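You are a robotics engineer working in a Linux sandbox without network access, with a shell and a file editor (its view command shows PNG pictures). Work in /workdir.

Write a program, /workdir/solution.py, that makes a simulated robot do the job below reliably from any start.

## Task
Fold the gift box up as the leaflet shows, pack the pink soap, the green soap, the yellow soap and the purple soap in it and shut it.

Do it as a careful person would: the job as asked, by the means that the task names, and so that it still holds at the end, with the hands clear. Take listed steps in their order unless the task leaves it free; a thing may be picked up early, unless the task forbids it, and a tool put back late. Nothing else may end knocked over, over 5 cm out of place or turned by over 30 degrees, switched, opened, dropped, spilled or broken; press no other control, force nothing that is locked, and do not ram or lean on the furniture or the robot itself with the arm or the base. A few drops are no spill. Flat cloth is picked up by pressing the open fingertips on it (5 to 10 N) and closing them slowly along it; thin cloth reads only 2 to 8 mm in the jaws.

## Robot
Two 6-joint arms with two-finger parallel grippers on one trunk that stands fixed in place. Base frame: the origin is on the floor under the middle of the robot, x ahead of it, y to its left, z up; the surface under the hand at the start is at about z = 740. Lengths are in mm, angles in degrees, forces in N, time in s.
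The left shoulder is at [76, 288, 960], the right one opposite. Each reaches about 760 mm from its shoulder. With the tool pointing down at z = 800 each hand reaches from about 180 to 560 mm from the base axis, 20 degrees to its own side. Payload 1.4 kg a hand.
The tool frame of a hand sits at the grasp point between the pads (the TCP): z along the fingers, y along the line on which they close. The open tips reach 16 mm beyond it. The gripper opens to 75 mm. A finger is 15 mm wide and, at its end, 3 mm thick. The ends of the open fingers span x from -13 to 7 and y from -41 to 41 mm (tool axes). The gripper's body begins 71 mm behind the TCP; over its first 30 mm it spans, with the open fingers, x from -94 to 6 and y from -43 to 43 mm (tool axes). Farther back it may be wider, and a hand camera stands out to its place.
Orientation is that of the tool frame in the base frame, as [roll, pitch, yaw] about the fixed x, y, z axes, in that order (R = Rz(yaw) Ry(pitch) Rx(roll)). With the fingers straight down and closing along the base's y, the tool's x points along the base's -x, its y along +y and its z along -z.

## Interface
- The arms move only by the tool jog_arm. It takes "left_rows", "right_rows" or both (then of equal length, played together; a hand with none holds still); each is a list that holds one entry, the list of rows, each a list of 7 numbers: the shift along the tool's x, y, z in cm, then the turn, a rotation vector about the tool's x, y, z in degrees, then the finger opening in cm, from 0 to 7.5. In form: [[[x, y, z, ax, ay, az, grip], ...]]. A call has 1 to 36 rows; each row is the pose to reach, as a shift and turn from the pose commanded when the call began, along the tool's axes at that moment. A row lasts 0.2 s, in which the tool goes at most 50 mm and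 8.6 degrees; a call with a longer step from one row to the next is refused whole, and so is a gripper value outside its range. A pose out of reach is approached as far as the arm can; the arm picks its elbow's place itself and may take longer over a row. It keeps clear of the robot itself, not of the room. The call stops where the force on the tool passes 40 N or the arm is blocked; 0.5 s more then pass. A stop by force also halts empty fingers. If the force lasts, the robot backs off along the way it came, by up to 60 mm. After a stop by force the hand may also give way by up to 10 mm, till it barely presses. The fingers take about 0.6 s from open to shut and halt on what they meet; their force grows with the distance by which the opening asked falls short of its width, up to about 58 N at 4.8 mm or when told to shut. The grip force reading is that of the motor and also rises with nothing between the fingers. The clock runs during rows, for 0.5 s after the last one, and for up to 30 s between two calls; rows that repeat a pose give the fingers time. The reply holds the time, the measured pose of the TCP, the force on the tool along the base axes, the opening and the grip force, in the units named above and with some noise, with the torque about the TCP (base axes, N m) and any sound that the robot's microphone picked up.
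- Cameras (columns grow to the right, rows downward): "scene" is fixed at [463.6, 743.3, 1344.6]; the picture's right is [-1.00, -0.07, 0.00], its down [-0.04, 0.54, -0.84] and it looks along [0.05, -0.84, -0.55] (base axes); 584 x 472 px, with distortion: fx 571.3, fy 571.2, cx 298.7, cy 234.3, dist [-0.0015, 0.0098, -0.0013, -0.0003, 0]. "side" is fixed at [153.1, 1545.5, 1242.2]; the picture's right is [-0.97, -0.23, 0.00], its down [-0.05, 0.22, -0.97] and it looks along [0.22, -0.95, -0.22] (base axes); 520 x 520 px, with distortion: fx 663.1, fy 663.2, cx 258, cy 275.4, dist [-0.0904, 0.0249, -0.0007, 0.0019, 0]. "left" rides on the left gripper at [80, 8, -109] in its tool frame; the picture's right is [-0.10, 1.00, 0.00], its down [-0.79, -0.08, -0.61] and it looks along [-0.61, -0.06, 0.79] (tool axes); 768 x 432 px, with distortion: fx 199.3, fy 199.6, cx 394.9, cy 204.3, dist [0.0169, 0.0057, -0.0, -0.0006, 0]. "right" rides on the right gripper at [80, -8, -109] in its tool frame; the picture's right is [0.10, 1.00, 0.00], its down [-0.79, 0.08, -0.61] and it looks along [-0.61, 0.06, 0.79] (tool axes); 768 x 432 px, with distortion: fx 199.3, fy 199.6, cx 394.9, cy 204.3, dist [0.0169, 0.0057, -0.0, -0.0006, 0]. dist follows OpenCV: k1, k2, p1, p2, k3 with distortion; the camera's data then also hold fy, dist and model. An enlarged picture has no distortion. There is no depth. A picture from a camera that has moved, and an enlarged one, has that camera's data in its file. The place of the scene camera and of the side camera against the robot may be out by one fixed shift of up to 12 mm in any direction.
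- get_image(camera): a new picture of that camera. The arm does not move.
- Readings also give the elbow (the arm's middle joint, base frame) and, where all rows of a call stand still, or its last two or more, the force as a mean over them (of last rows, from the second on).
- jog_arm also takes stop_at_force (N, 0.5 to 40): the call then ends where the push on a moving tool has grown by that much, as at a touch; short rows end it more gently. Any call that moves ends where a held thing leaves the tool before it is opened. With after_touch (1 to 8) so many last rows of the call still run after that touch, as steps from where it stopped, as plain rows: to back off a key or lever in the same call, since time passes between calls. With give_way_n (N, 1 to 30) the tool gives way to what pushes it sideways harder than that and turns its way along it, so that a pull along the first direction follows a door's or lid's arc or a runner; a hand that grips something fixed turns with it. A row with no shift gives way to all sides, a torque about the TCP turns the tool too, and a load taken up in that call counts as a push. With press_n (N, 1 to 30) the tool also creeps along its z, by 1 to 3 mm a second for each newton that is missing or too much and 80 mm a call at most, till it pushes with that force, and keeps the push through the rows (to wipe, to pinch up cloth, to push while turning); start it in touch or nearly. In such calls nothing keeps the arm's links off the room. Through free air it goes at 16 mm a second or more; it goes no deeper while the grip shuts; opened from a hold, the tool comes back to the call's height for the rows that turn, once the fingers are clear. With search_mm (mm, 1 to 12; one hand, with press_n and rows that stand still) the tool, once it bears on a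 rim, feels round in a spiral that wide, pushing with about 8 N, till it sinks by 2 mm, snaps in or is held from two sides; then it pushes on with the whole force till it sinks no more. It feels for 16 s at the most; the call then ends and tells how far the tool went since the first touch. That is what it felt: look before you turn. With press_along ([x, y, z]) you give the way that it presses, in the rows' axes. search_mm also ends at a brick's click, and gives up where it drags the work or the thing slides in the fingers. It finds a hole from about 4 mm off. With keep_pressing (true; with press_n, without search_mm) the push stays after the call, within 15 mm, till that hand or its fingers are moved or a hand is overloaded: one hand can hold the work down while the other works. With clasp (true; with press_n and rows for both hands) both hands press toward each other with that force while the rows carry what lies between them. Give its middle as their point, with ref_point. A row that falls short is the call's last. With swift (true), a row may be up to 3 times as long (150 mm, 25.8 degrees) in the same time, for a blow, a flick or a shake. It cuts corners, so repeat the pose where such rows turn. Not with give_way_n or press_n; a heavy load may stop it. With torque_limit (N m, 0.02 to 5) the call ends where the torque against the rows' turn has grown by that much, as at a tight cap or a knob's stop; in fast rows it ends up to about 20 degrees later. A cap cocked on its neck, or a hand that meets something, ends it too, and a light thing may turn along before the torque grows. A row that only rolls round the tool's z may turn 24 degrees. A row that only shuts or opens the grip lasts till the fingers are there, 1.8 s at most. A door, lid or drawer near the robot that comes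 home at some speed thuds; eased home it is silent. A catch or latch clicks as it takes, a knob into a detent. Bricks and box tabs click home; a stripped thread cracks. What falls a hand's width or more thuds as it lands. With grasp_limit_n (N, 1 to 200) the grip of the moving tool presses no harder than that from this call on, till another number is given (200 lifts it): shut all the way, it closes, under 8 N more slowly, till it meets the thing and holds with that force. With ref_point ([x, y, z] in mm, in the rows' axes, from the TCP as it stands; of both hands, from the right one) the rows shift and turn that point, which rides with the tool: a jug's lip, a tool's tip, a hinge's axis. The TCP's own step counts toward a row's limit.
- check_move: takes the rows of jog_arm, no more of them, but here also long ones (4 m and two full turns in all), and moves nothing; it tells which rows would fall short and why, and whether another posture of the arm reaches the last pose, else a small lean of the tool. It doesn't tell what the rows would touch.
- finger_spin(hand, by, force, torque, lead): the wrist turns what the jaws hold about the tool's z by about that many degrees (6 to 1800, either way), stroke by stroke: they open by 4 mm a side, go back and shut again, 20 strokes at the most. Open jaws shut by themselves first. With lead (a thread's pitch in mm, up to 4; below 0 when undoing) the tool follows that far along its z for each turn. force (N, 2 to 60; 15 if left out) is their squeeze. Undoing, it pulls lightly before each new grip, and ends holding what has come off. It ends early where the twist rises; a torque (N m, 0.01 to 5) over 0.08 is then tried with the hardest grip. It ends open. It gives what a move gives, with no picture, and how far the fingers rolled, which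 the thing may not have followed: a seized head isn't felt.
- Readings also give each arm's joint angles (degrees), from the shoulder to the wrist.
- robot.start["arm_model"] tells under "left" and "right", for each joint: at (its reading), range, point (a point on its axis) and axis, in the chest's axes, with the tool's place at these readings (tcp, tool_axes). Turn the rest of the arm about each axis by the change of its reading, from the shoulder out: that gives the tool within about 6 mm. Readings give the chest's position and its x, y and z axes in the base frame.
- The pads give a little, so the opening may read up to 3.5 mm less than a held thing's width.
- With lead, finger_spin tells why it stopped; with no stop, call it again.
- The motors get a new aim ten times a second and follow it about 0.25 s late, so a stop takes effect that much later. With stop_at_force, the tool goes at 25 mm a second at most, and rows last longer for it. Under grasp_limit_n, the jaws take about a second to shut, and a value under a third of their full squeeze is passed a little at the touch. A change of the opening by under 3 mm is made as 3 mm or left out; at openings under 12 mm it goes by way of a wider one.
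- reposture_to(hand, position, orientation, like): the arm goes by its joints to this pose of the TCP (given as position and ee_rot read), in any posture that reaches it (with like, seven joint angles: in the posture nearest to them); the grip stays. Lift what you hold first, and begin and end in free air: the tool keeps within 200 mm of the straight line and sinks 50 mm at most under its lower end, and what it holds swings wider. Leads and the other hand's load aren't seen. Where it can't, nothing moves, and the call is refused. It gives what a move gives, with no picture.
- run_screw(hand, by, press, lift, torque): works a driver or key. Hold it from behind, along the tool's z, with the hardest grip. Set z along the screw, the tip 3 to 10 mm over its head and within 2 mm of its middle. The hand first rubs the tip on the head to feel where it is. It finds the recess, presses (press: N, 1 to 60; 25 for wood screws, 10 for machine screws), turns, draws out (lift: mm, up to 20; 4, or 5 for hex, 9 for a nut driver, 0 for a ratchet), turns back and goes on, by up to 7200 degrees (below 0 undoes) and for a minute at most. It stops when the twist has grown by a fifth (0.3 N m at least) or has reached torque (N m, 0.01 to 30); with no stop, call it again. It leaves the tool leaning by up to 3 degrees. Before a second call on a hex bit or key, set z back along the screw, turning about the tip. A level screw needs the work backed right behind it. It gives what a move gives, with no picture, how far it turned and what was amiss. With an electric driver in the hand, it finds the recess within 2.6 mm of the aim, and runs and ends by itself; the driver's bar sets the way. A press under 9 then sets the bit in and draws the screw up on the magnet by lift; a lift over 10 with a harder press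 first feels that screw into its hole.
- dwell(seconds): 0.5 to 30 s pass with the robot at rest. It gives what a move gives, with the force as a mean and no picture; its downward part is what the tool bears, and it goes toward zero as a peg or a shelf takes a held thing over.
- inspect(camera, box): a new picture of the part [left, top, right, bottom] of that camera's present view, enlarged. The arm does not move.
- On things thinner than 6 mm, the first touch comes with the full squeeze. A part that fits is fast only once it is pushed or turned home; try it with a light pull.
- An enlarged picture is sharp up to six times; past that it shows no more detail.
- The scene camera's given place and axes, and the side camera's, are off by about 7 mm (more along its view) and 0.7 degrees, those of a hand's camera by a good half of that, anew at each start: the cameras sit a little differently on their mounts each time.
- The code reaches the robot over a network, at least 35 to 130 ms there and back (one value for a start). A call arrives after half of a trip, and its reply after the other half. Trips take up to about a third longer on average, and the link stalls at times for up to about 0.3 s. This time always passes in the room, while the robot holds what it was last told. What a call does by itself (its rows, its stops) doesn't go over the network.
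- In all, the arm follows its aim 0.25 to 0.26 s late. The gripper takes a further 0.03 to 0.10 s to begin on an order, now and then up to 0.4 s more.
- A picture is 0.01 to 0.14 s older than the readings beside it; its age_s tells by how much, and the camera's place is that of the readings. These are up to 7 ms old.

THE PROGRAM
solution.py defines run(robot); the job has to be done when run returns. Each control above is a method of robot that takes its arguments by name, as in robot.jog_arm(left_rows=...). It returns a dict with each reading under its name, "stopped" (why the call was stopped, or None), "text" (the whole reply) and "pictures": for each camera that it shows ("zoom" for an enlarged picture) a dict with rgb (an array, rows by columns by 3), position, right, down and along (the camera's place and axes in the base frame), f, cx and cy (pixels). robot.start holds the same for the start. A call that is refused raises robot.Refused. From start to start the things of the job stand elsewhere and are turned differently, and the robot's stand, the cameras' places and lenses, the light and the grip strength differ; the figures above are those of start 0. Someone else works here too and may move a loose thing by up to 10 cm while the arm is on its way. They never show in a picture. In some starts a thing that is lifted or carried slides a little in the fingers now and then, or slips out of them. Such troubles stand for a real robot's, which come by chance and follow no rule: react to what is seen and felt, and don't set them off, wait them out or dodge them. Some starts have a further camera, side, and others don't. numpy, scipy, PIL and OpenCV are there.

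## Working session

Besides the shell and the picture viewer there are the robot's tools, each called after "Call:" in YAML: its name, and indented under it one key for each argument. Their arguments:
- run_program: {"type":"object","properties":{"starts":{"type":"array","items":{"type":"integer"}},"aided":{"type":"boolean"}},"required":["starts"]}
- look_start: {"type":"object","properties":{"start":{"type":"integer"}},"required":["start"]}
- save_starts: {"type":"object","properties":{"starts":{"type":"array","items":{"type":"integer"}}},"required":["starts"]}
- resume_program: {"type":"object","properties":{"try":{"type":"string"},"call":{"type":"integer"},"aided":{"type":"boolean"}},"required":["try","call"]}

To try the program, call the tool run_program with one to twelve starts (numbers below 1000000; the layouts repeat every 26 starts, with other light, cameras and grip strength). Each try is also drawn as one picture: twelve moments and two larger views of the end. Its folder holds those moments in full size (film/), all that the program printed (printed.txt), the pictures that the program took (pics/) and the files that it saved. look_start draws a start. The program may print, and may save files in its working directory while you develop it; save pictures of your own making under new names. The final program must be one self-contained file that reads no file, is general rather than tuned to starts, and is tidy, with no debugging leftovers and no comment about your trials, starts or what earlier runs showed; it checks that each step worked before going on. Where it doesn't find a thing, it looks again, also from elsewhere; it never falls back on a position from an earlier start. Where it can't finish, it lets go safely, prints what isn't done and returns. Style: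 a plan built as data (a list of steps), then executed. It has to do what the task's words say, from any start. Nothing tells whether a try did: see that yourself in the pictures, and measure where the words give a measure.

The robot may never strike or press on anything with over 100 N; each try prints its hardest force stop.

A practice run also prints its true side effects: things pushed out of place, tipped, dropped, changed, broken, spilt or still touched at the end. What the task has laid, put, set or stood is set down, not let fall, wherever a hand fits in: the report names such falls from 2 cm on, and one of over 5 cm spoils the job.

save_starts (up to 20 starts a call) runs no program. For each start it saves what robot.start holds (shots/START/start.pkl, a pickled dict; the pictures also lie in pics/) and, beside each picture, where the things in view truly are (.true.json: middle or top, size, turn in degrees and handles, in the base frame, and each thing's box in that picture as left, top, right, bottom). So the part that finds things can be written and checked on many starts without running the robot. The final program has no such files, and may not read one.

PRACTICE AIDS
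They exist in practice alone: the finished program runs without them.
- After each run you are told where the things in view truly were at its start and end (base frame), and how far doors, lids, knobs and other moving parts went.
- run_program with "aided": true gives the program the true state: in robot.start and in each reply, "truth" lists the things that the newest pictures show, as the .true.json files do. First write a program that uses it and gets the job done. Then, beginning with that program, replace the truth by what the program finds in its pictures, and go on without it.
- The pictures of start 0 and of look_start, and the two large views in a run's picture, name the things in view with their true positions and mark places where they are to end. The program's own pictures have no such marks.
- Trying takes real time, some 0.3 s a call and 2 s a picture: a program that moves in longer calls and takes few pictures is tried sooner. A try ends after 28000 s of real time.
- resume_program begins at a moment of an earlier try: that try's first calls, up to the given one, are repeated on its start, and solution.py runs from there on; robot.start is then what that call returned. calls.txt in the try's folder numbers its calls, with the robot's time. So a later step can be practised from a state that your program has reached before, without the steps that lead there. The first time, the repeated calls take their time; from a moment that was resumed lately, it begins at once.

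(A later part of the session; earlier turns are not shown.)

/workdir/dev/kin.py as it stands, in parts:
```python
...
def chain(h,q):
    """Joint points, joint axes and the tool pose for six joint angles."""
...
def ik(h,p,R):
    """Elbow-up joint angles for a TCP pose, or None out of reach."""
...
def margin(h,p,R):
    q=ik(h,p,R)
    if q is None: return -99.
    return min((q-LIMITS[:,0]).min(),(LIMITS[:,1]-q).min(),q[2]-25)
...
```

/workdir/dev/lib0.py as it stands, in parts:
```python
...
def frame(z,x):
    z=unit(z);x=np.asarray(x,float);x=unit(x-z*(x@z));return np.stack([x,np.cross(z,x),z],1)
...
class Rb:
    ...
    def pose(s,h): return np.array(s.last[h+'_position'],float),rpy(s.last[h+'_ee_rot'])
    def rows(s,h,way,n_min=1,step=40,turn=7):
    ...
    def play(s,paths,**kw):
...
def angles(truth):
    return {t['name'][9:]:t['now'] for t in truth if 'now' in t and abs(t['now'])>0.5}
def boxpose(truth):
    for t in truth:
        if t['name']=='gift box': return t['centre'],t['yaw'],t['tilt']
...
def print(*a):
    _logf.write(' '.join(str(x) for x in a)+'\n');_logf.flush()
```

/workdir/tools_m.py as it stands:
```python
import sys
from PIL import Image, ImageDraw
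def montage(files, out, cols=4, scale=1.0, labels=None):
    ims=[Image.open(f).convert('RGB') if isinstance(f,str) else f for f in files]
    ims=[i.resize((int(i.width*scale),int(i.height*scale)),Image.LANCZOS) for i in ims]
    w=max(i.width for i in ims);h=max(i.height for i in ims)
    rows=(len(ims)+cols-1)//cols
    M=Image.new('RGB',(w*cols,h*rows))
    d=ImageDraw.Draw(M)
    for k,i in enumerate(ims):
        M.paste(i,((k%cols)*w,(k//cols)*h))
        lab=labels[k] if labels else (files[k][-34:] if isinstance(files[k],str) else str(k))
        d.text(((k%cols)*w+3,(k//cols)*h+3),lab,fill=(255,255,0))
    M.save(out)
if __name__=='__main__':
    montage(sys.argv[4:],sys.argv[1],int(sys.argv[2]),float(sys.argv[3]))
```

```bash
cd /workdir; cat dev/lib0.py dev/kin.py dev/box.py dev/flatfit.py
```

```text
import numpy as np, pickle, time
from scipy.spatial.transform import Rotation as Rot
np.set_printoptions(suppress=True,precision=1,linewidth=200)
def unit(v):
    v=np.asarray(v,float); return v/np.linalg.norm(v)
def rv(v): return Rot.from_rotvec(np.asarray(v,float),degrees=True).as_matrix()
def logr(R): return Rot.from_matrix(R).as_rotvec(degrees=True)
def rpy(a): return Rot.from_euler('xyz',a,degrees=True).as_matrix()
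def frame(z,x):
    z=unit(z);x=np.asarray(x,float);x=unit(x-z*(x@z));return np.stack([x,np.cross(z,x),z],1)
def proj(p,P):
    d=np.asarray(P,float)-p['position']
    z=d@p['along']
    return np.stack([p['cx']+p['f']*(d@p['right'])/z,p['cy']+p['f']*(d@p['down'])/z],-1)
class Rb:
    def __init__(s,robot):
        s.r=robot;s.hist=[];s.last=robot.start
        s.cmd={h:s.pose(h) for h in('left','right')}
        s.grip={h:s.last[h+'_finger_gap'] for h in('left','right')}
        s.grip={h:min(75,g) for h,g in s.grip.items()}
    def pose(s,h): return np.array(s.last[h+'_position'],float),rpy(s.last[h+'_ee_rot'])
    def rows(s,h,way,n_min=1,step=40,turn=7):
        p0,R0=s.cmd[h];p,R=p0,R0;out=[]
        for (q,Q,g) in way:
            w=logr(R.T@Q)
            n=max(n_min,int(np.ceil(max(np.linalg.norm(q-p)/step,np.linalg.norm(w)/turn))))
            for k in range(1,n+1):
                out.append((p+(q-p)*k/n,R@rv(w*k/n),g))
            p,R=q,Q
        return out
    def play(s,paths,**kw):
        n=max(len(v) for v in paths.values())
        paths={h:v+[v[-1]]*(n-len(v)) for h,v in paths.items()}
        for i in range(0,n,36):
            args={}
            for h,v in paths.items():
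                p0,R0=s.cmd[h]
                args[h+'_rows']=[[[*map(float,R0.T@(p-p0)/10),*map(float,logr(R0.T@R)),g/10] for p,R,g in v[i:i+36]]]
            s.last=s.r.jog_arm(**args,**kw)
            for ln in s.last['text'].split('\n'):
                if not ln.startswith(('clock','left_','right_','chest','left joints','right joints')): print('TEXT',ln)
            for h,v in paths.items():
                p,R,g=v[i:i+36][-1];s.cmd[h]=(p,R);s.grip[h]=g
            s.hist.append(({h:(s.cmd[h][0].copy(),s.cmd[h][1].copy()) for h in s.cmd},{k:v for k,v in s.last.items() if k!='pictures'}));pickle.dump(s.hist,open('hist.pkl','wb'))
            if s.last['stopped'] or 'out of reach' in s.last['text']:
                print('STOP',s.last['stopped'])
                for h in paths: s.cmd[h]=s.pose(h)
                break
        return s.last
    def go(s,h,p=None,R=None,g=None,step=40,turn=7,n=1,**kw):
        p=s.cmd[h][0] if p is None else np.array(p,float)
        R=s.cmd[h][1] if R is None else R
        g=s.grip[h] if g is None else g
        return s.play({h:s.rows(h,[(p,R,g)],n,step,turn)},**kw)
    def show(s,h,tag=''):
        p,R=s.pose(h);c,C=s.cmd[h]
        print(tag,h[0],'cmd',c,'err',p-c,logr(R@C.T),'F',np.array(s.last[h+'_ft_force']),'gap',s.last[h+'_finger_gap'])
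    def zoom(s,P,r,cam='scene'):
        p=s.r.start['pictures'].get(cam) if not hasattr(s,'cam_'+cam) else getattr(s,'cam_'+cam)
        if p is None:
            p=s.r.get_image(camera=cam)['pictures'][cam];setattr(s,'cam_'+cam,p)
        u=proj(p,P);k=p['f']*r/np.linalg.norm(np.array(P)-p['position'])
        H,W=p['rgb'].shape[:2]
        box=[int(max(0,u[0]-k*1.2)),int(max(0,u[1]-k)),int(min(W-1,u[0]+k*1.2)),int(min(H-1,u[1]+k))]
        out=s.r.inspect(camera=cam,box=box);s.truth=out.get('truth')
        return out['pictures']['zoom']
def angles(truth):
    return {t['name'][9:]:t['now'] for t in truth if 'now' in t and abs(t['now'])>0.5}
def boxpose(truth):
    for t in truth:
        if t['name']=='gift box': return t['centre'],t['yaw'],t['tilt']
_logf=open('log.txt','w')
def print(*a):
    _logf.write(' '.join(str(x) for x in a)+'\n');_logf.flush()
SIDE={'left':-1,'right':1}
LIMITS=np.array([[-148,173],[-88,118],[2,175],[-88,88],[2,178],[-118,118]],float)
WRIST=np.array([-44.2,0,-166.1])
def chain(h,q):
    """Joint points, joint axes and the tool pose for six joint angles."""
    s=SIDE[h];base=np.array([60.,-300*s,960])
    yaw=np.radians(s*q[0]);er=np.array([np.cos(yaw),np.sin(yaw),0]);ez=np.array([0,0,1.]);en=np.cross(ez,er)
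    d=lambda a:np.sin(np.radians(a))*er+np.cos(np.radians(a))*ez
    p2=base+20*er;p3=p2+264*d(q[1]);p4=p3+252.3*d(q[1]+q[2]-13.76)
    ph=q[1]+q[2]+q[3];w=p4+74.2*d(ph);a5=d(ph-90)
    z=rv(-s*(q[4]-90)*a5)@d(ph);x=rv(s*q[5]*z)@(-a5)
    R=np.stack([x,np.cross(z,x),z],1)
    return np.array([base,p2,p3,p4,w,w]),np.array([s*ez,en,en,en,-s*a5,s*z]),w-R@WRIST,R
def ik(h,p,R):
    """Elbow-up joint angles for a TCP pose, or None out of reach."""
    s=SIDE[h];w=p+R@WRIST-np.array([60.,-300*s,960])
    yaw=np.arctan2(w[1],w[0]);er=np.array([np.cos(yaw),np.sin(yaw),0]);ez=np.array([0,0,1.]);en=np.cross(ez,er)
    z=R[:,2];ph=np.arctan2(z@er,z[2])%(2*np.pi)
    beta=np.degrees(np.arcsin(np.clip(z@en,-1,1)))
    r=w@er-20-74.2*np.sin(ph);u=w[2]-74.2*np.cos(ph)
    c=(r*r+u*u-264**2-252.3**2)/(2*264*252.3)
    if abs(c)>1: return None
    e=np.arccos(c);q2=np.degrees(np.arctan2(r,u)-np.arctan2(252.3*np.sin(e),264+252.3*c));q3=np.degrees(e)+13.76
    x0=np.cos(ph)*er-np.sin(ph)*ez
    g=np.degrees(np.arctan2(np.cross(x0,R[:,0])@z,x0@R[:,0]))
    return np.array([s*np.degrees(yaw),q2,q3,np.degrees(ph)-q2-q3,90-s*beta,s*g])
def margin(h,p,R):
    q=ik(h,p,R)
    if q is None: return -99.
    return min((q-LIMITS[:,0]).min(),(LIMITS[:,1]-q).min(),q[2]-25)
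def jac(h,q,at=None):
    P,A,p,R=chain(h,q);at=p if at is None else at
    return np.vstack([np.cross(A,at-P).T/1000,A.T])
import cv2
from scipy.ndimage import map_coordinates
CARD=2.8
def _both(half): return half+[(-x,y) for x,y in half[::-1]]
def _flip(pts): return [(-x,y) for x,y in pts[::-1]]
_SIDE=[(86.5,-59),(134.7,-59),(134.7,59),(86.5,59)]
_FEAR=[(89.9,-59),(89.9,-118.7),(122.9,-118.7),(132.8,-98.7),(132.8,-59)]
_BEAR=[(132.8,59),(132.8,94.1),(122.9,113.8),(89.9,113.8),(89.9,59)]
_WING=[(82,116.4),(89.5,117.8),(97.9,123),(106.2,131.8),(114.2,144.1),(122.2,160.4),(122.2,201),(82,216.8)]
# name: (parent, a point of the crease, axis of the fold, outline in the flat blank)
PANELS={
 'base':(None,(0,0),(1,0),_both([(86.5,-61.6),(86.5,61.6)])),
 'front':('base',(0,-61.6),(-1,0),_both([(88.1,-110.3),(88.1,-66),(86.6,-61.6)])),
 'top':('front',(0,-109.7),(-1,0),_both([(83.7,-116.5),(84,-110.3)])),
 'inner':('top',(0,-116.5),(-1,0),_both([(31,-163.5),(32.8,-166.5),(63.6,-166.5),(65.3,-163.5),(81,-163.5),(83.7,-116.5)])),
 'back':('base',(0,61.6),(1,0),_both([(86.6,61.6),(86.6,110.6)])),
 'lid':('back',(0,109.6),(1,0),_both([(83,110.6),(83,223.6)])),
 'flap':('lid',(0,222.6),(1,0),_both([(77.3,223.6),(65.7,262.9)])),
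 'side+':('base',(86.5,0),(0,-1),_SIDE),'side-':('base',(-86.5,0),(0,1),_flip(_SIDE)),
 'fear+':('side+',(0,-58.3),(-1,0),_FEAR),'fear-':('side-',(0,-58.3),(-1,0),_flip(_FEAR)),
 'bear+':('side+',(0,58.1),(1,0),_BEAR),'bear-':('side-',(0,58.1),(1,0),_flip(_BEAR)),
 'wing+':('lid',(81.9,0),(0,-1),_WING),'wing-':('lid',(-81.9,0),(0,1),_flip(_WING))}
SLOTS=[[(29.3,-57.6),(29.3,-53.1),(66,-53.1),(66,-57.6)]];SLOTS.append(_flip(SLOTS[0]))
NAMES=list(PANELS)
def rot(v):
    return cv2.Rodrigues(np.radians(np.asarray(v,float)))[0]
def fold(angles):
    """Pose (R, t) of each panel in the box frame; a flat point has z = 0 in the card's middle."""
    out={}
    for n,(parent,at,axis,_) in PANELS.items():
        if parent is None: out[n]=(np.eye(3),np.array([0,0,CARD/2]));continue
        R=rot(np.array([*axis,0.])*angles.get(n,0.));c=np.array([*at,0.]);Rp,tp=out[parent]
        out[n]=(Rp@R,tp+Rp@(c-R@c))
    return out
def inside(poly,P):
    poly=np.asarray(poly,float);a=poly;b=np.roll(poly,-1,0)
    x,y=P[...,0,None],P[...,1,None]
    with np.errstate(divide='ignore',invalid='ignore'):
        hit=((a[:,1]>y)!=(b[:,1]>y))&(x<a[:,0]+(y-a[:,1])*(b[:,0]-a[:,0])/(b[:,1]-a[:,1]))
    return hit.sum(-1)%2==1
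def _samples(step=4.):
    rows=[]
    for k,n in enumerate(NAMES):
        for poly in [PANELS[n][3]]+(SLOTS if n=='base' else []):
            for a,b in zip(np.array(poly,float),np.roll(np.array(poly,float),-1,0)):
                L=np.linalg.norm(b-a);d=(b-a)/L;out=np.array([d[1],-d[0]])
                if L<4: continue
                m=max(1,int((L-3)/step))
                for s in (np.arange(m)+.5)/m:
                    p=a+d*(1.5+s*(L-3))
                    other=[j for j,o in enumerate(NAMES) if o!=n and inside(PANELS[o][3],p+out*.4)]
                    rows.append((k,*p,*out,other[0] if other else -1))
    return np.array(rows)
EDGES=_samples()
def project(pic,C):
    """Pixels of points given in the camera's own axes."""
    z=np.maximum(C[...,2],1e-3);x=C[...,0]/z;y=C[...,1]/z
    if 'dist' in pic:
        k1,k2,p1,p2,k3=pic['dist'];r=np.minimum(x*x+y*y,8);g=1+r*(k1+r*(k2+r*k3))
        x,y=x*g+2*p1*x*y+p2*(r+2*x*x),y*g+p1*(r+2*y*y)+2*p2*x*y
    return np.stack([pic['cx']+pic['f']*x,pic['cy']+pic.get('fy',pic['f'])*y],-1)
def cam_pose(pic):
    u,_,v=np.linalg.svd(np.stack([pic['right'],pic['down'],pic['along']],1))
    return np.array(pic['position'],float),u@v
def hand_parts(gap):
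    """Convex pieces of a hand in its tool frame."""
    parts=[]
    for s in(-1,1):
        prof=[(16,-6,2.5),(-14,-31,8),(-42,-56,17),(-62,-92,25),(-73,-94,25)]
        for a,b in zip(prof,prof[1:]):
            parts.append(np.array([(x,s*(gap/2+y),z) for z,x0,t in(a,b) for x in(x0,6.5) for y in(0,t)]))
    w=max(50,gap/2+25)
    parts.append(np.array([(x,y,z) for x in(-94,8) for y in(-w,w) for z in(-71,-95)]))
    parts.append(np.array([(-44+36*np.cos(a),36*np.sin(a),z) for a in np.arange(8)*np.pi/4 for z in(-95,-270)]))
    return parts
def hand_mask(pic,hands,grow):
    """Pixels covered by hands, given as (TCP, axes, gap) in the camera's own axes."""
    m=np.zeros(pic['rgb'].shape[:2],np.uint8)
    for p,R,gap in hands:
        for part in hand_parts(gap):
            C=part@R.T+p
            if (C[:,2]>8).sum()<3: continue
            C[:,2]=np.maximum(C[:,2],8)
            cv2.fillConvexPoly(m,cv2.convexHull(np.clip(project(pic,C),-3000,3000).astype(np.int32)),1)
    return cv2.dilate(m,np.ones((2*grow+1,)*2,np.uint8))>0
def edge_points(poses,eye,sel=slice(None),sides=None):
    E=EDGES[sel];k=E[:,0].astype(int)
    R=np.array([poses[n][0] for n in NAMES])[k];t=np.array([poses[n][1] for n in NAMES])[k]
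    mid=R[:,:,0]*E[:,1,None]+R[:,:,1]*E[:,2,None]+t
    if sides is None: sides=np.sign(((eye-mid)*R[:,:,2]).sum(1))
    out=R[:,:,0]*E[:,3,None]+R[:,:,1]*E[:,4,None]
    return mid+R[:,:,2]*(sides*CARD/2)[:,None],out,R[:,:,2],sides
def hidden(poses,eye,P,skip=None,clear=2.):
    h=np.zeros(len(P),bool);D=P-eye;L=np.linalg.norm(D,axis=1)
    for k,n in enumerate(NAMES):
        R,t=poses[n];e=R.T@(eye-t);d=D@R
        with np.errstate(divide='ignore',invalid='ignore'):
            s=(np.sign(e[2])*CARD/2-e[2])/d[:,2]
        c=(s>0)&(s*L<L-clear)
        if skip is not None: c&=skip!=k
        i=np.flatnonzero(c)
        if len(i): h[i]|=inside(PANELS[n][3],e[:2]+d[i,:2]*s[i,None])
    return h
def pinkness(rgb):
    f=cv2.GaussianBlur(rgb.astype(np.float32),(0,0),0.7)+6
    return np.log(f[...,0]/f[...,1])+0.5*np.minimum(0,np.log(f[...,2]/f[...,1]))
def flatfit(pic,eye,Rc,mask,ranges=(30,20,12,6,3,2)):
    """eye,Rc: camera in box frame"""
    poses=fold({});pk=pinkness(pic['rgb']);red=cv2.GaussianBlur(pic['rgb'][...,0].astype(np.float32),(0,0),0.6)
    H,W=pk.shape;cut=np.flatnonzero(EDGES[:,5]<0)
    for rg in ranges:
      for it in range(2):
        P,O,N,_=edge_points(poses,eye,cut);T=np.cross(N,O)
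        f=lambda P,e=eye,R=Rc:project(pic,(P-e)@R)
        u=f(P);tg=f(P+T*.5)-u;nr=np.stack([tg[:,1],-tg[:,0]],1);nr/=np.linalg.norm(nr,axis=1)[:,None]+1e-9
        nr*=np.sign(((f(P+O*.5)-u)*nr).sum(1))[:,None]
        ok=(((P-eye)@Rc)[:,2]>20)&(u[:,0]>3)&(u[:,0]<W-4)&(u[:,1]>3)&(u[:,1]<H-4)
        if rg>6:
            far=np.ones(len(P),bool)
            for d in(5,10):
                for n in NAMES: far&=~inside(PANELS[n][3],(P+O*d)[:,:2])
            ok&=far
        i=np.flatnonzero(ok);s=np.arange(-rg-1,rg+1.01,.5)
        S=u[i,None]+nr[i,None]*s[:,None];xy=[S[...,1],S[...,0]]
        v=map_coordinates(pk if rg>6 else red,xy,order=1,mode='nearest');m=map_coordinates(mask.astype(np.uint8),xy,order=0,mode='constant',cval=1)>0
        g=v[:,:-2]-v[:,2:]
        if rg<=6: g=g/v.max(1)[:,None]
        g[m[:,1:-1]]=0
        j=np.clip(g.argmax(1),1,g.shape[1]-2);a=np.arange(len(i));g0,g1,g2=g[a,j-1],g[a,j],g[a,j+1]
        off=s[1:-1][j]+.25*np.clip((g0-g2)/(g0-2*g1+g2-1e-9),-2,2)
        good=(g1>0.06)&(g0>0)&(g2>0)&~m[:,len(s)//2];i=i[good];tgt=u[i]+nr[i]*off[good,None]
        for k in range(3):
            res=lambda x:((f(P[i],eye+x[:3],rot(x[3:])@Rc)-tgt)*nr[i]).sum(1)
            r=res(np.zeros(6));J=np.stack([(res(e*.01)-r)/.01 for e in np.eye(6)],1)
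            w=1/(1+(r/(rg/5))**2)**2
            x=-np.linalg.solve(J.T@(J*w[:,None])+np.eye(6)*1e-3*rg,J.T@(w*r));eye=eye+x[:3];Rc=rot(x[3:])@Rc
    return eye,Rc,dict(n=len(i),rms=np.sqrt((w*r*r).sum()/w.sum()),u=u[i],tgt=tgt,w=w,idx=cut[i],r=r,nr=nr[i])
```

View /workdir/start0/pics/000_scene.png

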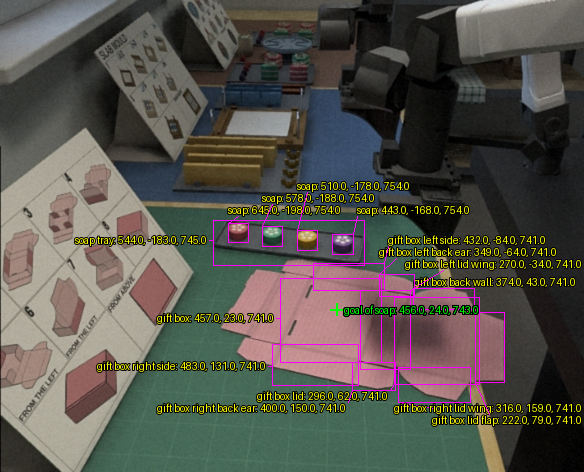

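```bash
cd /workdir; cat dev/e2.py; echo -----; cat dev/e3.py; echo ----; cat tmp/pre.py; cat lastz.sh; ls shots/22 shots/22/pics; cat shots/22/pics/*scene*.true.json | head -c 5000
```

```text
def run(robot):
    b=Rb(robot)
    def st(tag,h='right'):
        T=b.last['truth'];b.show(h,tag+' '+str(angles(T))+str(boxpose(T)))
    def z(): robot.inspect(camera='right',box=[200,60,580,280])
    L=frame([0,-0.3,-1],[-1,0,0]);L=frame([0,0,-1],[0,1,0])
    print(margin('left',np.array([430,150,750]),L),margin('left',np.array([290,150,750]),L))
    b.go('left',[430,150,800],L,75)
    b.go('left',[430,150,742],step=10);st('press','left')
    b.go('left',[285,150,742],step=10);st('drag','left')
    b.go('left',[285,150,800],step=20);st('up','left')
    c=boxpose(b.last['truth'])[0]
    L=frame([0,-0.4,-1],[-1,0,0])
    b.go('left',[c[0]+10,c[1]+10,800],L,0)
    b.go('left',[c[0]+10,c[1]+10,725],step=10);st('hold','left')
    Rr=frame([0,np.tan(np.radians(35)),-1],[-1,0,0]);zz=Rr@[0,0,16]
    e=c[1]-134.5+4;x=c[0]-52
    b.go('right',np.array([x,e-35,790])-zz,Rr,0)
    b.go('right',np.array([x,e-15,722])-zz,step=15);st('low')
    z()
    b.go('right',np.array([x,e+12,725])-zz,step=15);st('under')
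    b.go('right',np.array([x,e+18,752])-zz,step=10);st('lift');z()
    for d in (25,35,45,55,62,68,75):
        b.go('right',np.array([x,e+d,760])-zz,step=10);st(f'in {d}')
        b.go('right',np.array([x,e+5,752])-zz,step=20);st('    back')
        if d in (45,62,75):z()
    b.last=robot.dwell(seconds=20);st('wait')
    robot.get_image(camera='scene')
-----
def run(robot):
    b=Rb(robot);out=[]
    c=np.array(boxpose(robot.start['truth'])[0])
    rng=np.random.default_rng(1)
    for h in ('left','right'):
        o='right' if h=='left' else 'left'
        b.go(o,[300,-380*SIDE[o],950],frame([0,0,-1],[-1,0,0]))
        n=0
        while n<14:
            yaw=rng.uniform(-100,100)+SIDE[h]*40;t=rng.uniform(-35,35,2)
            R=rv([t[0],t[1],0])@rv([0,0,yaw])@frame([0,0,-1],[-1,0,0])
            p=np.array([c[0]+rng.uniform(-40,60),c[1]+rng.uniform(-80,80),rng.uniform(790,850)])
            if margin(h,p,R)<6 or (p+R@[80,0,-109])[0]<230: continue
            q0=ik(h,*b.cmd[h]);q1=ik(h,p,R)
            b.play({h:b.rows(h,[chain(h,q0+(q1-q0)*k/6)[2:]+(75 if n%2==0 else 0,) for k in range(1,7)])})
            r=robot.get_image(camera=h)
            out.append((h,r))
            if n<2: out.append((h,robot.inspect(camera=h,box=[320,140,470,224])))
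            n+=1
        b.go(h,b.cmd[h][0]+[0,0,80])
    pickle.dump((robot.start,out),open('z.pkl','wb'))
----
exec(open('/workdir/dev/lib0.py').read().split('_logf=')[0])
for f in('kin','box','flatfit'): exec(open(f'/workdir/dev/{f}.py').read())
import sys;sys.path.insert(0,'/workdir')
from tools_m import montage
from PIL import Image
#!/bin/bash
# usage: lastz.sh pattern cols scale [run]
d=${4:-$(ls -d runs/* | tail -1)}
python3 tools_m.py tmp/a.png ${2:-3} ${3:-1} $(ls $d/pics/*.png | grep -v /000_ | grep -E "$1")
shots/22:
pics
start.pkl

shots/22/pics:
000_left.json
000_left.png
000_left.true.json
000_right.json
000_right.png
000_right.true.json
000_scene.json
000_scene.png
000_scene.true.json
000_side.json
000_side.png
000_side.true.json
{"time_s": 0.0, "things": [{"name": "gift box", "centre": [401.0, 130.0, 741.0], "size": [173.0, 123.0, 3.0], "yaw": -90.0, "tilt": 0, "foot_top_z": [740.0, 743.0], "box": [202, 199, 313, 285]}, {"name": "soap", "centre": [421.0, -88.0, 754.0], "size": [38.0, 38.0, 20.0], "yaw": 79.0, "tilt": 0, "foot_top_z": [744.0, 764.0], "box": [168, 306, 193, 333]}, {"name": "gift box inside", "top": [403.0, 130.0, 743.0], "size": [146.0, 86.0], "yaw": -90.0}, {"name": "soap", "centre": [488.0, -101.0, 754.0], "size": [38.0, 38.0, 20.0], "yaw": 119.0, "tilt": 0, "foot_top_z": [744.0, 764.0], "box": [192, 333, 218, 361]}, {"name": "soap", "centre": [554.0, -113.0, 754.0], "size": [38.0, 38.0, 20.0], "yaw": 159.0, "tilt": 0, "foot_top_z": [744.0, 764.0], "box": [218, 364, 245, 392]}, {"name": "soap", "centre": [621.0, -126.0, 754.0], "size": [38.0, 38.0, 20.0], "yaw": -161.0, "tilt": 0, "foot_top_z": [744.0, 764.0], "box": [246, 396, 274, 427]}, {"name": "gift box front wall", "centre": [316.0, 130.0, 741.0], "moves": "turns", "axis": [0.0, 1.0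, 0.0], "pivot": [340.0, 130.0, 741.0], "now": -0.0, "shut_open": [90.0, 0.0], "box": [183, 188, 263, 252]}, {"name": "gift box left front ear", "centre": [314.0, 241.0, 741.0], "handles": [[291.0, 231.0, 741.0]], "moves": "turns", "axis": [0.0, 1.0, 0.0], "pivot": [343.0, 241.0, 741.0], "now": -0.0, "shut_open": [90.0, 0.0], "box": [243, 178, 278, 199]}, {"name": "gift box left side", "centre": [402.0, 241.0, 741.0], "moves": "turns", "axis": [1.0, 0.0, 0.0], "pivot": [401.0, 217.0, 741.0], "now": -0.0, "shut_open": [90.0, 0.0], "box": [264, 187, 326, 226]}, {"name": "gift box wall top", "centre": [288.0, 130.0, 741.0], "moves": "turns", "axis": [0.0, 1.0, 0.0], "pivot": [292.0, 130.0, 741.0], "now": -0.0, "shut_open": [90.0, 0.0], "box": [182, 188, 244, 238]}, {"name": "gift box inner wall", "centre": [261.0, 130.0, 741.0], "handles": [[246.0, 130.0, 741.0]], "moves": "turns", "axis": [0.0, 1.0, 0.0], "pivot": [285.0, 130.0, 741.0], "now": -0.0, "shut_open": [90.0, 0.0], "box": [167, 180, 241, 237]}, {"name": "gift box back wall", "centre": [487.0, 130.0, 741.0], "moves": "turns", "axis": [0.0, -1.0, 0.0], "pivot": [463.0, 130.0, 741.0], "now": -0.0, "shut_open": [90.0, 0.0], "box": [254, 227, 334, 299]}, {"name": "gift box left back ear", "centre": [487.0, 240.0, 741.0], "handles": [[507.0, 231.0, 741.0]], "moves": "turns", "axis": [0.0, -1.0, 0.0], "pivot": [460.0, 241.0, 741.0], "now": 0.0, "shut_open": [90.0, 0.0], "box": [313, 212, 345, 238]}, {"name": "gift box right front ear", "centre": [314.0, 20.0, 741.0], "handles": [[291.0, 24.0, 741.0]], "moves": "turns", "axis": [0.0, 1.0, 0.0], "pivot": [343.0, 19.0, 741.0], "now": -0.0, "shut_open": [90.0, 0.0], "box": [167, 238, 202, 268]}, {"name": "gift box right side", "centre": [401.0, 19.0, 741.0], "moves": "turns",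 "axis": [-1.0, 0.0, 0.0], "pivot": [401.0, 44.0, 741.0], "now": -0.0, "shut_open": [90.0, 0.0], "box": [185, 252, 252, 302]}, {"name": "soap tray", "centre": [521.0, -107.0, 745.0], "size": [90.0, 280.0, 11.0], "yaw": -101.0, "tilt": 0, "foot_top_z": [740.0, 751.0], "box": [146, 293, 300, 453]}]}
```

```bash
cd /workdir; cat tmp/cal.py; echo ------; cat tmp/cal2.py; echo -----; cat tmp/fing.py; python3 tmp/cal2.py 2>&1 | tail -30
```

```text
exec(open('/workdir/tmp/pre.py').read())
res=[];ims=[]
for run in('015_start22','015_start9'):
    st,out=pickle.load(open(f'runs/{run}/z.pkl','rb'))
    c,yaw,_=boxpose(st['truth']);B=rot([0,0,yaw]);c=np.array([c[0],c[1],740.])
    H=pickle.load(open(f'runs/{run}/hist.pkl','rb'))
    for h,r in out:
        if h not in r['pictures']: continue
        pic=r['pictures'][h];e,Rc=cam_pose(pic);e0,R0=cam_pose(st['pictures'][h]);R=Rc@R0.T@rpy(st[h+'_ee_rot']);p=e+Rc@R0.T@(st[h+'_position']-e0)
        r=min((x[1] for x in H),key=lambda x:np.linalg.norm(x[h+'_position']-p))
        mask=hand_mask(pic,[(Rc.T@(p-e),Rc.T@R,r[h+'_finger_gap'])],8)
        t=time.time();e2,R2,info=flatfit(pic,B.T@(e-c),B.T@Rc,mask);t=time.time()-t
        e2=B@e2+c;R2=B@R2;D=R2@Rc.T
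        if run.endswith('22'): print(h[0],info['n'],'%.2f'%info['rms'],'dcam',e2-e,'dtcp',e2+D@(p-e)-p,'rot',logr(D),'tool',R.T@logr(D))
        res.append((run,h,{k:v for k,v in r.items() if k!='pictures'},e,Rc,e2,R2,info))
        im=pic['rgb'].copy();im[mask]=im[mask]//2+np.array([0,0,60],np.uint8)
        for q,w in zip(info['u'],info['w']): cv2.circle(im,tuple(np.round(q).astype(int)),1,(0,255,0) if w>.3 else (255,0,0),-1)
        ims.append(Image.fromarray(im))
pickle.dump(res,open('tmp/cal.pkl','wb'));print(t)
montage(ims[::10][:4],'tmp/a.png',2)
------
exec(open('/workdir/tmp/pre.py').read())
from scipy.optimize import least_squares
res=pickle.load(open('tmp/cal.pkl','rb'))
np.set_printoptions(precision=2)
def grav(h,q):
    P,A,p,R=chain(h,q)
    ms=[(1,(P[1]+P[2])/2,1.2),(2,(P[2]+P[3])/2,0.95),(3,P[3]*.3+P[4]*.7,0.45),(5,p+R@[-44,0,-110],0.9)]
    return np.array([sum(m*9.81*(np.cross(c-P[j],[0,0,-1])@A[j])/1000 for k,c,m in ms if k>=j) for j in range(6)])
for mode in('off','off+flex','off+flex+lash'):
 for run in('015_start22','015_start9'):
  for h in SIDE:
    D=[r for r in res if r[0]==run and r[1]==h]
    Q=[ik(h,np.array(r[2][h+'_position']),rpy(r[2][h+'_ee_rot'])) for r in D];G=[grav(h,q) for q in Q]
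    def f(x,raw=False):
        o=[]
        for r,q,g in zip(D,Q,G):
            _,_,p0,R0=chain(h,q);e,Rc,e2,R2=r[3:7]
            dq=x[:6].copy()
            if 'flex' in mode: dq+=x[15:21]*g
            if 'lash' in mode: dq+=x[21:27]*np.tanh(g/0.05)
            _,_,p,R=chain(h,q+dq)
            ec=p+R@(R0.T@(e-p0)+x[6:9]);Rp=R@rot(x[9:12])@R0.T@Rc
            Y=rot([0,0,x[14]]);c=np.array([410,100,0])
            o.append(np.r_[(ec-(c+Y@(e2-c)+[x[12],x[13],0]))/.5,logr(Rp@(Y@R2).T)/.1])
        if raw: return np.array(o)*[.5,.5,.5,.1,.1,.1]
        return np.r_[np.ravel(o),x[:6]/2,x[6:9]/3,x[9:12]/.4,x[12:14]/.3,x[14]/.3,x[15:21]/.5,x[21:27]/.5]
    s=least_squares(f,np.zeros(27));x=s.x
    print(mode,run[4:],h[0],'rms',f(x,True).std(0),'off',x[:6],'mount',x[6:12],x[15:21] if 'flex' in mode else '',x[21:] if 'lash' in mode else '')
ims=[]
for run in('015_start22',):
    st,out=pickle.load(open(f'runs/{run}/z.pkl','rb'))
    ims+=[Image.fromarray((255*(r['pictures']['zoom']['rgb']/255.)**.6).astype('uint8')) for h,r in out if 'zoom' in r['pictures']]
montage(ims,'tmp/a.png',2,0.8)
-----
exec(open('/workdir/tmp/pre.py').read())
from scipy.optimize import least_squares
np.set_printoptions(precision=2)
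M={('22','left'):[-1.11,-5.78,-3.73,.17,-.12,.12],('22','right'):[.84,-.07,-5.25,.13,.09,0],('9','left'):[-2.6,1.65,5.9,-.31,.17,-.02],('9','right'):[-7.7,2.79,4.83,.27,.09,-.13]}
data=[]
for s in('22','9'):
    st,out=pickle.load(open(f'runs/015_start{s}/z.pkl','rb'))
    for h in SIDE:
        e0,R0=cam_pose(st['pictures'][h]);R=rpy(st[h+'_ee_rot']);et=R.T@(e0-st[h+'_position']);Rt=R.T@R0
        print(s,h,et,logr(Rt))
        Z=[r['pictures']['zoom'] for hh,r in out if hh==h and 'zoom' in r['pictures']]
        data.append((s,h,et,Rt,Z))
def lines(g,gap):
    L=[]
    for s in(-1,1):
        L.append(((6.3,s*(gap/2+g[0]),13),(6.3,s*(gap/2+g[1]),-9),(0,s,0)))
        if gap>10:
            L.append(((4,s*gap/2,16),(-3,s*gap/2,16),(0,-s,0)))
            L.append(((g[2],s*gap/2,11),(g[3],s*gap/2,-6),(0,-s,0)))
        L.append(((g[4],s*(gap/2+.4),g[5]),(g[4],s*(gap/2+1.4),g[5]),(1,0,1)))
    P=[];T=[];O=[]
    for a,b,o in L:
        a,b=np.array(a),np.array(b);n=max(3,int(np.linalg.norm(b-a)/1.5))
        n=14 if abs(a[2]-13)<1e-6 else 6 if abs(a[2]-16)<1e-6 else 12 if abs(a[2]-11)<1e-6 else 3
        for t in np.linspace(0,1,n): P.append(a+(b-a)*t);T.append(unit(b-a));O.append(o)
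    return np.array(P),np.array(T),np.array(O,float)
x=np.r_[np.ravel([M[d[:2]] for d in data]),3,7,-10,-24,6,15.7];x0=x.copy()
def pr(x,k,pic,P):
    _,_,et,Rt,_=data[k];m=x[6*k:6*k+6];return project(pic,(P-et-m[:3])@(rot(m[3:])@Rt))
for rg in(25,12,6,3):
    obs=[]
    for k,d in enumerate(data):
        for pic,gap in zip(d[4],(75,0)):
            P,T,O=lines(x[24:],gap);u=pr(x,k,pic,P);tg=pr(x,k,pic,P+T*.1)-u;nr=np.stack([tg[:,1],-tg[:,0]],1);nr/=np.linalg.norm(nr,axis=1)[:,None]
            nr*=np.sign(((pr(x,k,pic,P+O*.1)-u)*nr).sum(1))[:,None]
            s=np.arange(-rg,rg+.01,.25);S=u[:,None]+nr[:,None]*s[:,None]
            v=map_coordinates(cv2.GaussianBlur(pic['rgb'].astype(np.float32).mean(2),(0,0),1),[S[...,1],S[...,0]],order=1,mode='nearest')
            g=np.gradient(v,axis=1);obs.append((k,pic,gap,u+nr*s[g.argmax(1)][:,None],nr))
    def f(x):
        r=[((pr(x,k,pic,lines(x[24:],gap)[0])-t)*nr).sum(1)/.5 for k,pic,gap,t,nr in obs]
        return np.r_[np.concatenate(r),(x[:24]-x0[:24])/np.tile([1,1,1,.1,.1,.1],4),(x[24:]-x0[24:])/2]
    s=least_squares(f,x,loss='soft_l1',f_scale=rg/3);x=s.x
    print(rg,np.median(abs(s.fun))*.5,x[24:])
print((x-x0)[:24].reshape(4,6))
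ims=[]
for k,pic,gap,t,nr in obs[:4]:
    im=pic['rgb'].copy()
    for q in pr(x,k,pic,lines(x[24:],gap)[0]): cv2.circle(im,tuple(np.round(q).astype(int)),1,(0,255,0),-1)
    ims.append(Image.fromarray(im))
montage(ims,'tmp/a.png',2,0.8)
off start22 l rms [1.55 1.27 0.55 0.16 0.19 0.16] off [-0.25  0.9  -1.77  2.8   1.59  2.13] mount [-1.19 -5.7  -4.36  0.16 -0.12  0.12]  
off start22 r rms [0.88 0.95 0.48 0.15 0.08 0.15] off [-0.19  0.42 -0.79  2.59  1.19  0.06] mount [ 0.79 -0.1  -5.93  0.15  0.1   0.01]  
off start9 l rms [1.03 1.09 1.28 0.12 0.17 0.18] off [ 0.41 -0.72  1.44 -2.24  0.06 -1.76] mount [-2.56  1.49  4.53 -0.32  0.19 -0.01]  
off start9 r rms [0.78 0.84 1.05 0.15 0.09 0.2 ] off [ 0.25  0.36  0.19  0.38  1.82 -1.  ] mount [-7.76  2.74  4.19  0.27  0.09 -0.13]  
off+flex start22 l rms [1.37 1.19 0.47 0.1  0.14 0.15] off [-0.25  1.14 -1.4   3.04  1.57  2.09] mount [-1.11 -5.78 -3.73  0.17 -0.12  0.12] [ 0.   -0.02 -0.15  0.82  0.7   0.01] 
off+flex start22 r rms [0.78 0.81 0.47 0.11 0.08 0.15] off [-0.18  0.18 -0.5   2.33  1.21  0.01] mount [ 0.84 -0.07 -5.25  0.13  0.09  0.  ] [-0.    0.02 -0.08  0.69  0.59  0.  ] 
off+flex start9 l rms [1.03 1.   0.86 0.12 0.12 0.18] off [ 0.4  -1.72  0.21 -2.09  0.04 -1.71] mount [-2.6   1.65  5.9  -0.31  0.17 -0.02] [0.   0.09 0.29 0.62 0.62 0.02] 
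off+flex start9 r rms [0.78 0.8  0.98 0.1  0.06 0.19] off [ 0.25 -0.6   0.84  0.28  1.83 -1.01] mount [-7.7   2.79  4.83  0.27  0.09 -0.13] [ 0.    0.08 -0.15  0.51  0.49 -0.  ] 
off+flex+lash start22 l rms [1.39 1.13 0.47 0.11 0.12 0.14] off [-0.24  0.93 -1.69  3.11  1.57  2.14] mount [-1.07 -5.7  -3.62  0.17 -0.08  0.12] [ 0.   -0.01 -0.05  0.41 -0.12  0.01] [ 0.    0.06 -0.11  0.18  0.19  0.24]
off+flex+lash start22 r rms [0.78 0.81 0.47 0.1  0.08 0.15] off [-0.18  0.15 -0.44  2.18  1.21  0.01] mount [ 0.84 -0.08 -5.23  0.14  0.1   0.  ] [-0.    0.02 -0.08  0.69  0.14  0.  ] [-0.    0.01 -0.03  0.14  0.09  0.  ]
off+flex+lash start9 l rms [1.03 0.99 0.84 0.12 0.12 0.17] off [ 0.39 -1.62  0.19 -2.08  0.05 -1.72] mount [-2.62  1.66  5.92 -0.31  0.16 -0.02] [0.   0.09 0.29 0.5  0.88 0.02] [ 0.   -0.1   0.01  0.04 -0.06  0.32]
off+flex+lash start9 r rms [0.76 0.8  0.97 0.1  0.06 0.19] off [ 0.25 -0.59  0.8   0.33  1.87 -1.01] mount [-7.71  2.8   4.88  0.26  0.08 -0.13] [-0.    0.08 -0.15  0.52 -0.3  -0.  ] [ 0.   -0.04  0.05 -0.05  0.17 -0.07]
```

View /workdir/tmp/a.png

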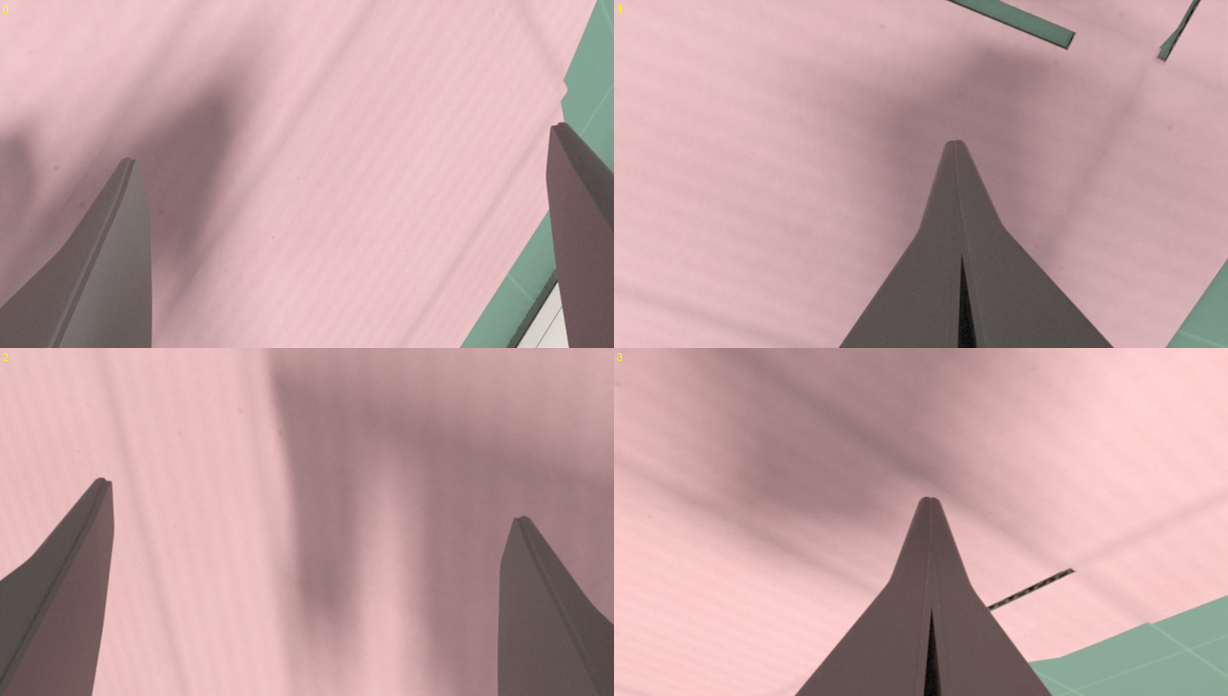

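```bash
cd /workdir; cat > dev/tru.py <<'EOF'
OFF={'left':np.array([-0.25,1.14,-1.4,3.04,1.57,2.09]),'right':np.array([-0.18,0.18,-0.5,2.33,1.21,0.01])}
FLEX=np.array([0,0,-.1,.7,.6,0])
def grav(h,q):
    P,A,p,R=chain(h,q)
    ms=[(1,(P[1]+P[2])/2,1.2),(2,(P[2]+P[3])/2,0.95),(3,P[3]*.3+P[4]*.7,0.45),(5,p+R@[-44,0,-110],0.9)]
    return np.array([sum(m*9.81*(np.cross(c-P[j],[0,0,-1])@A[j])/1000 for k,c,m in ms if k>=j) for j in range(6)])
class Rt(Rb):
    def fwd(s,h,p,R):
        q=ik(h,p,R);return chain(h,q+OFF[h]+FLEX*grav(h,q))[2:]
    def back(s,h,p,R):
        q=ik(h,p,R);return chain(h,q-OFF[h]-FLEX*grav(h,q))[2:]
    def true(s,h): return s.fwd(h,*s.pose(h))
    def tcmd(s,h): return s.fwd(h,*s.cmd[h])
    def path(s,h,pts,R=None,g=None,at=(0,0,16),**kw):
        """pts: places of the tool point `at`, or (place,R) or (place,R,g)"""
        R=s.tcmd(h)[1] if R is None else R;g=s.grip[h] if g is None else g;way=[]
        for e in pts:
            if isinstance(e,tuple):
                if len(e)>2: g=e[2]
                e,R=e[:2]
            p=np.array(e,float)-R@np.array(at,float)
            if margin(h,p,R)<1: print('MARGIN',h,p,ik(h,p,R))
            way.append((*s.back(h,p,R),g))
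        return s.rows(h,way,**kw)
    def to(s,h,pts,R=None,g=None,at=(0,0,16),step=40,turn=7,**kw):
        if np.isscalar(pts[0]): pts=[pts]
        s.at=at;return s.play({h:s.path(h,pts,R,g,at,step=step,turn=turn)},**kw)
    def st(s,tag,h='right'):
        T=s.last['truth'];p,R=s.true(h);c,C=s.tcmd(h)
        print(tag,h[0],'tip',p+R@s.at,'cmd',c+C@s.at,'F',np.array(s.last[h+'_ft_force']),'gap',s.last[h+'_finger_gap'],angles(T),boxpose(T))
    def ang(s,name): return [t['now'] for t in s.last['truth'] if t['name']=='gift box '+name][0]
EOF
cat > dev/e4.py <<'EOF'
def run(robot):
    b=Rt(robot)
    robot.get_image(camera='scene')
    L=frame([-0.2,-0.35,-1],[-1,0,0])
    b.to('left',[430,110,800],L,0);b.to('left',[430,110,715],step=10);b.st('hold','left')
    e=401-118.7;y=130-106
    for tilt,push,up in [(20,25,10),(0,25,10),(35,25,10),(20,40,10)]:
        print('--',tilt,push,up)
        R=frame([np.tan(np.radians(tilt)),0,-1],[0,-1,0]);at=(0,-37.5*np.sign(R[0,1]),16)
        k=dict(R=R,g=75,at=at)
        b.to('right',[e-8,y,780],**k)
        b.to('right',[e-8,y,733],step=10,**k);b.st('down')
        b.to('right',[e+push,y,735],step=10,**k);b.st('push')
        for u in (8,14,20):
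            b.to('right',[e+push,y,735+u],step=10,**k);b.st(f'up {u}')
        robot.inspect(camera='right',box=[300,120,500,240]);robot.get_image(camera='scene')
        b.to('right',[e+push+15,y,750],step=10,**k);b.st('more')
        if b.ang('right front ear')>30: break
        b.to('right',[e-8,y,780],**k);b.st('off')
    else: return
    for d in (35,45,52,58,64,70,76,82):
        b.to('right',[e+d,y,765],step=10,**k);b.st(f'in {d}')
        b.to('right',[e+5,y,760],step=10,**k);b.st('    back')
    robot.get_image(camera='scene')
EOF
cat dev/lib0.py dev/kin.py dev/tru.py dev/e4.py > solution.py
```

```text
(no output)
```

Call:
run_program:
  starts: [22]
  aided: true

```text
start 22: the program ran to its end; ended at 45 s after 43 calls; force stops 0; side effects: gift box is still touched; picture: runs/016_start22/film.png
truly, at the start (base frame, mm): gift box middle [401.0, 130.0, 741.0], turned -90.0 degrees; soap middle [421.0, -88.0, 754.0], turned 79.0 degrees; gift box inside top [403.0, 130.0, 743.0], turned -90.0 degrees; soap middle [488.0, -101.0, 754.0], turned 119.0 degrees; soap middle [554.0, -113.0, 754.0], turned 159.0 degrees; soap middle [621.0, -126.0, 754.0], turned -161.0 degrees; gift box front wall middle [316.0, 130.0, 741.0], turned to -0.0 degrees (shut 90.0, open 0.0); gift box left front ear middle [314.0, 241.0, 741.0], turned to -0.0 degrees (shut 90.0, open 0.0); gift box left side middle [402.0, 241.0, 741.0], turned to -0.0 degrees (shut 90.0, open 0.0); gift box wall top middle [288.0, 130.0, 741.0], turned to -0.0 degrees (shut 90.0, open 0.0); gift box inner wall middle [261.0, 130.0, 741.0], turned to -0.0 degrees (shut 90.0, open 0.0); gift box back wall middle [487.0, 130.0, 741.0], turned to -0.0 degrees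 (shut 90.0, open 0.0); gift box left back ear middle [487.0, 240.0, 741.0], turned to 0.0 degrees (shut 90.0, open 0.0); gift box right front ear middle [314.0, 20.0, 741.0], turned to -0.0 degrees (shut 90.0, open 0.0); gift box right side middle [401.0, 19.0, 741.0], turned to -0.0 degrees (shut 90.0, open 0.0); soap tray middle [521.0, -107.0, 745.0], turned -101.0 degrees
truly, at the end (base frame, mm): gift box middle [412.0, 123.0, 741.0], turned -84.0 degrees; soap middle [421.0, -88.0, 754.0], turned 79.0 degrees; gift box inside top [413.0, 123.0, 743.0], turned -84.0 degrees; soap middle [488.0, -101.0, 754.0], turned 119.0 degrees; soap middle [554.0, -113.0, 754.0], turned 159.0 degrees; soap middle [621.0, -126.0, 754.0], turned -161.0 degrees; gift box back wall middle [497.0, 132.0, 741.0], turned to 0.0 degrees (shut 90.0, open 0.0); gift box right front ear middle [336.0, 4.0, 742.0], turned to 0.3 degrees (shut 90.0, open 0.0); gift box right side middle [423.0, 13.0, 742.0], turned to 0.0 degrees (shut 90.0, open 0.0); gift box wall top middle [299.0, 112.0, 742.0], turned to -0.1 degrees (shut 90.0, open 0.0); gift box right back ear middle [508.0, 22.0, 742.0], turned to 0.0 degrees (shut 90.0, open 0.0); gift box inner wall middle [272.0, 109.0, 742.0], turned to 0.1 degrees (shut 90.0, open 0.0); gift box front wall middle [326.0, 114.0, 742.0], turned to 0.0 degrees (shut 90.0, open 0.0); gift box lid middle [577.0, 140.0, 741.0], turned to -0.0 degrees (shut 90.0, open 0.0); gift box left side middle [400.0, 233.0, 742.0], turned to 0.0 degrees (shut 90.0, open 0.0); gift box left back ear middle [485.0, 242.0, 742.0], turned to 0.0 degrees (shut 90.0, open 0.0)
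truly, parts that move: gift box front wall turns from 90 (shut) to 0 (open) degrees: -0 at the start, -0 to -0 on the way, 0 at the end; gift box left front ear turns from 90 (shut) to 0 (open) degrees: -0 at the start, -0 to -0 on the way, -0 at the end; gift box left side turns from 90 (shut) to 0 (open) degrees: -0 at the start, -0 to -0 on the way, 0 at the end; gift box wall top turns from 90 (shut) to 0 (open) degrees: -0 at the start, -0.1 to -0 on the way, -0.1 at the end; gift box inner wall turns from 90 (shut) to 0 (open) degrees: -0 at the start, -0 to 0.1 on the way, 0.1 at the end; gift box back wall turns from 90 (shut) to 0 (open) degrees: -0 at the start, -0 to -0 on the way, 0 at the end; gift box left back ear turns from 90 (shut) to 0 (open) degrees: 0 at the start, 0 to 0 on the way, 0 at the end; gift box right front ear turns from 90 (shut) to 0 (open) degrees: -0 at the start, -0 to 0.7 on the way, 0.3 at the end
```

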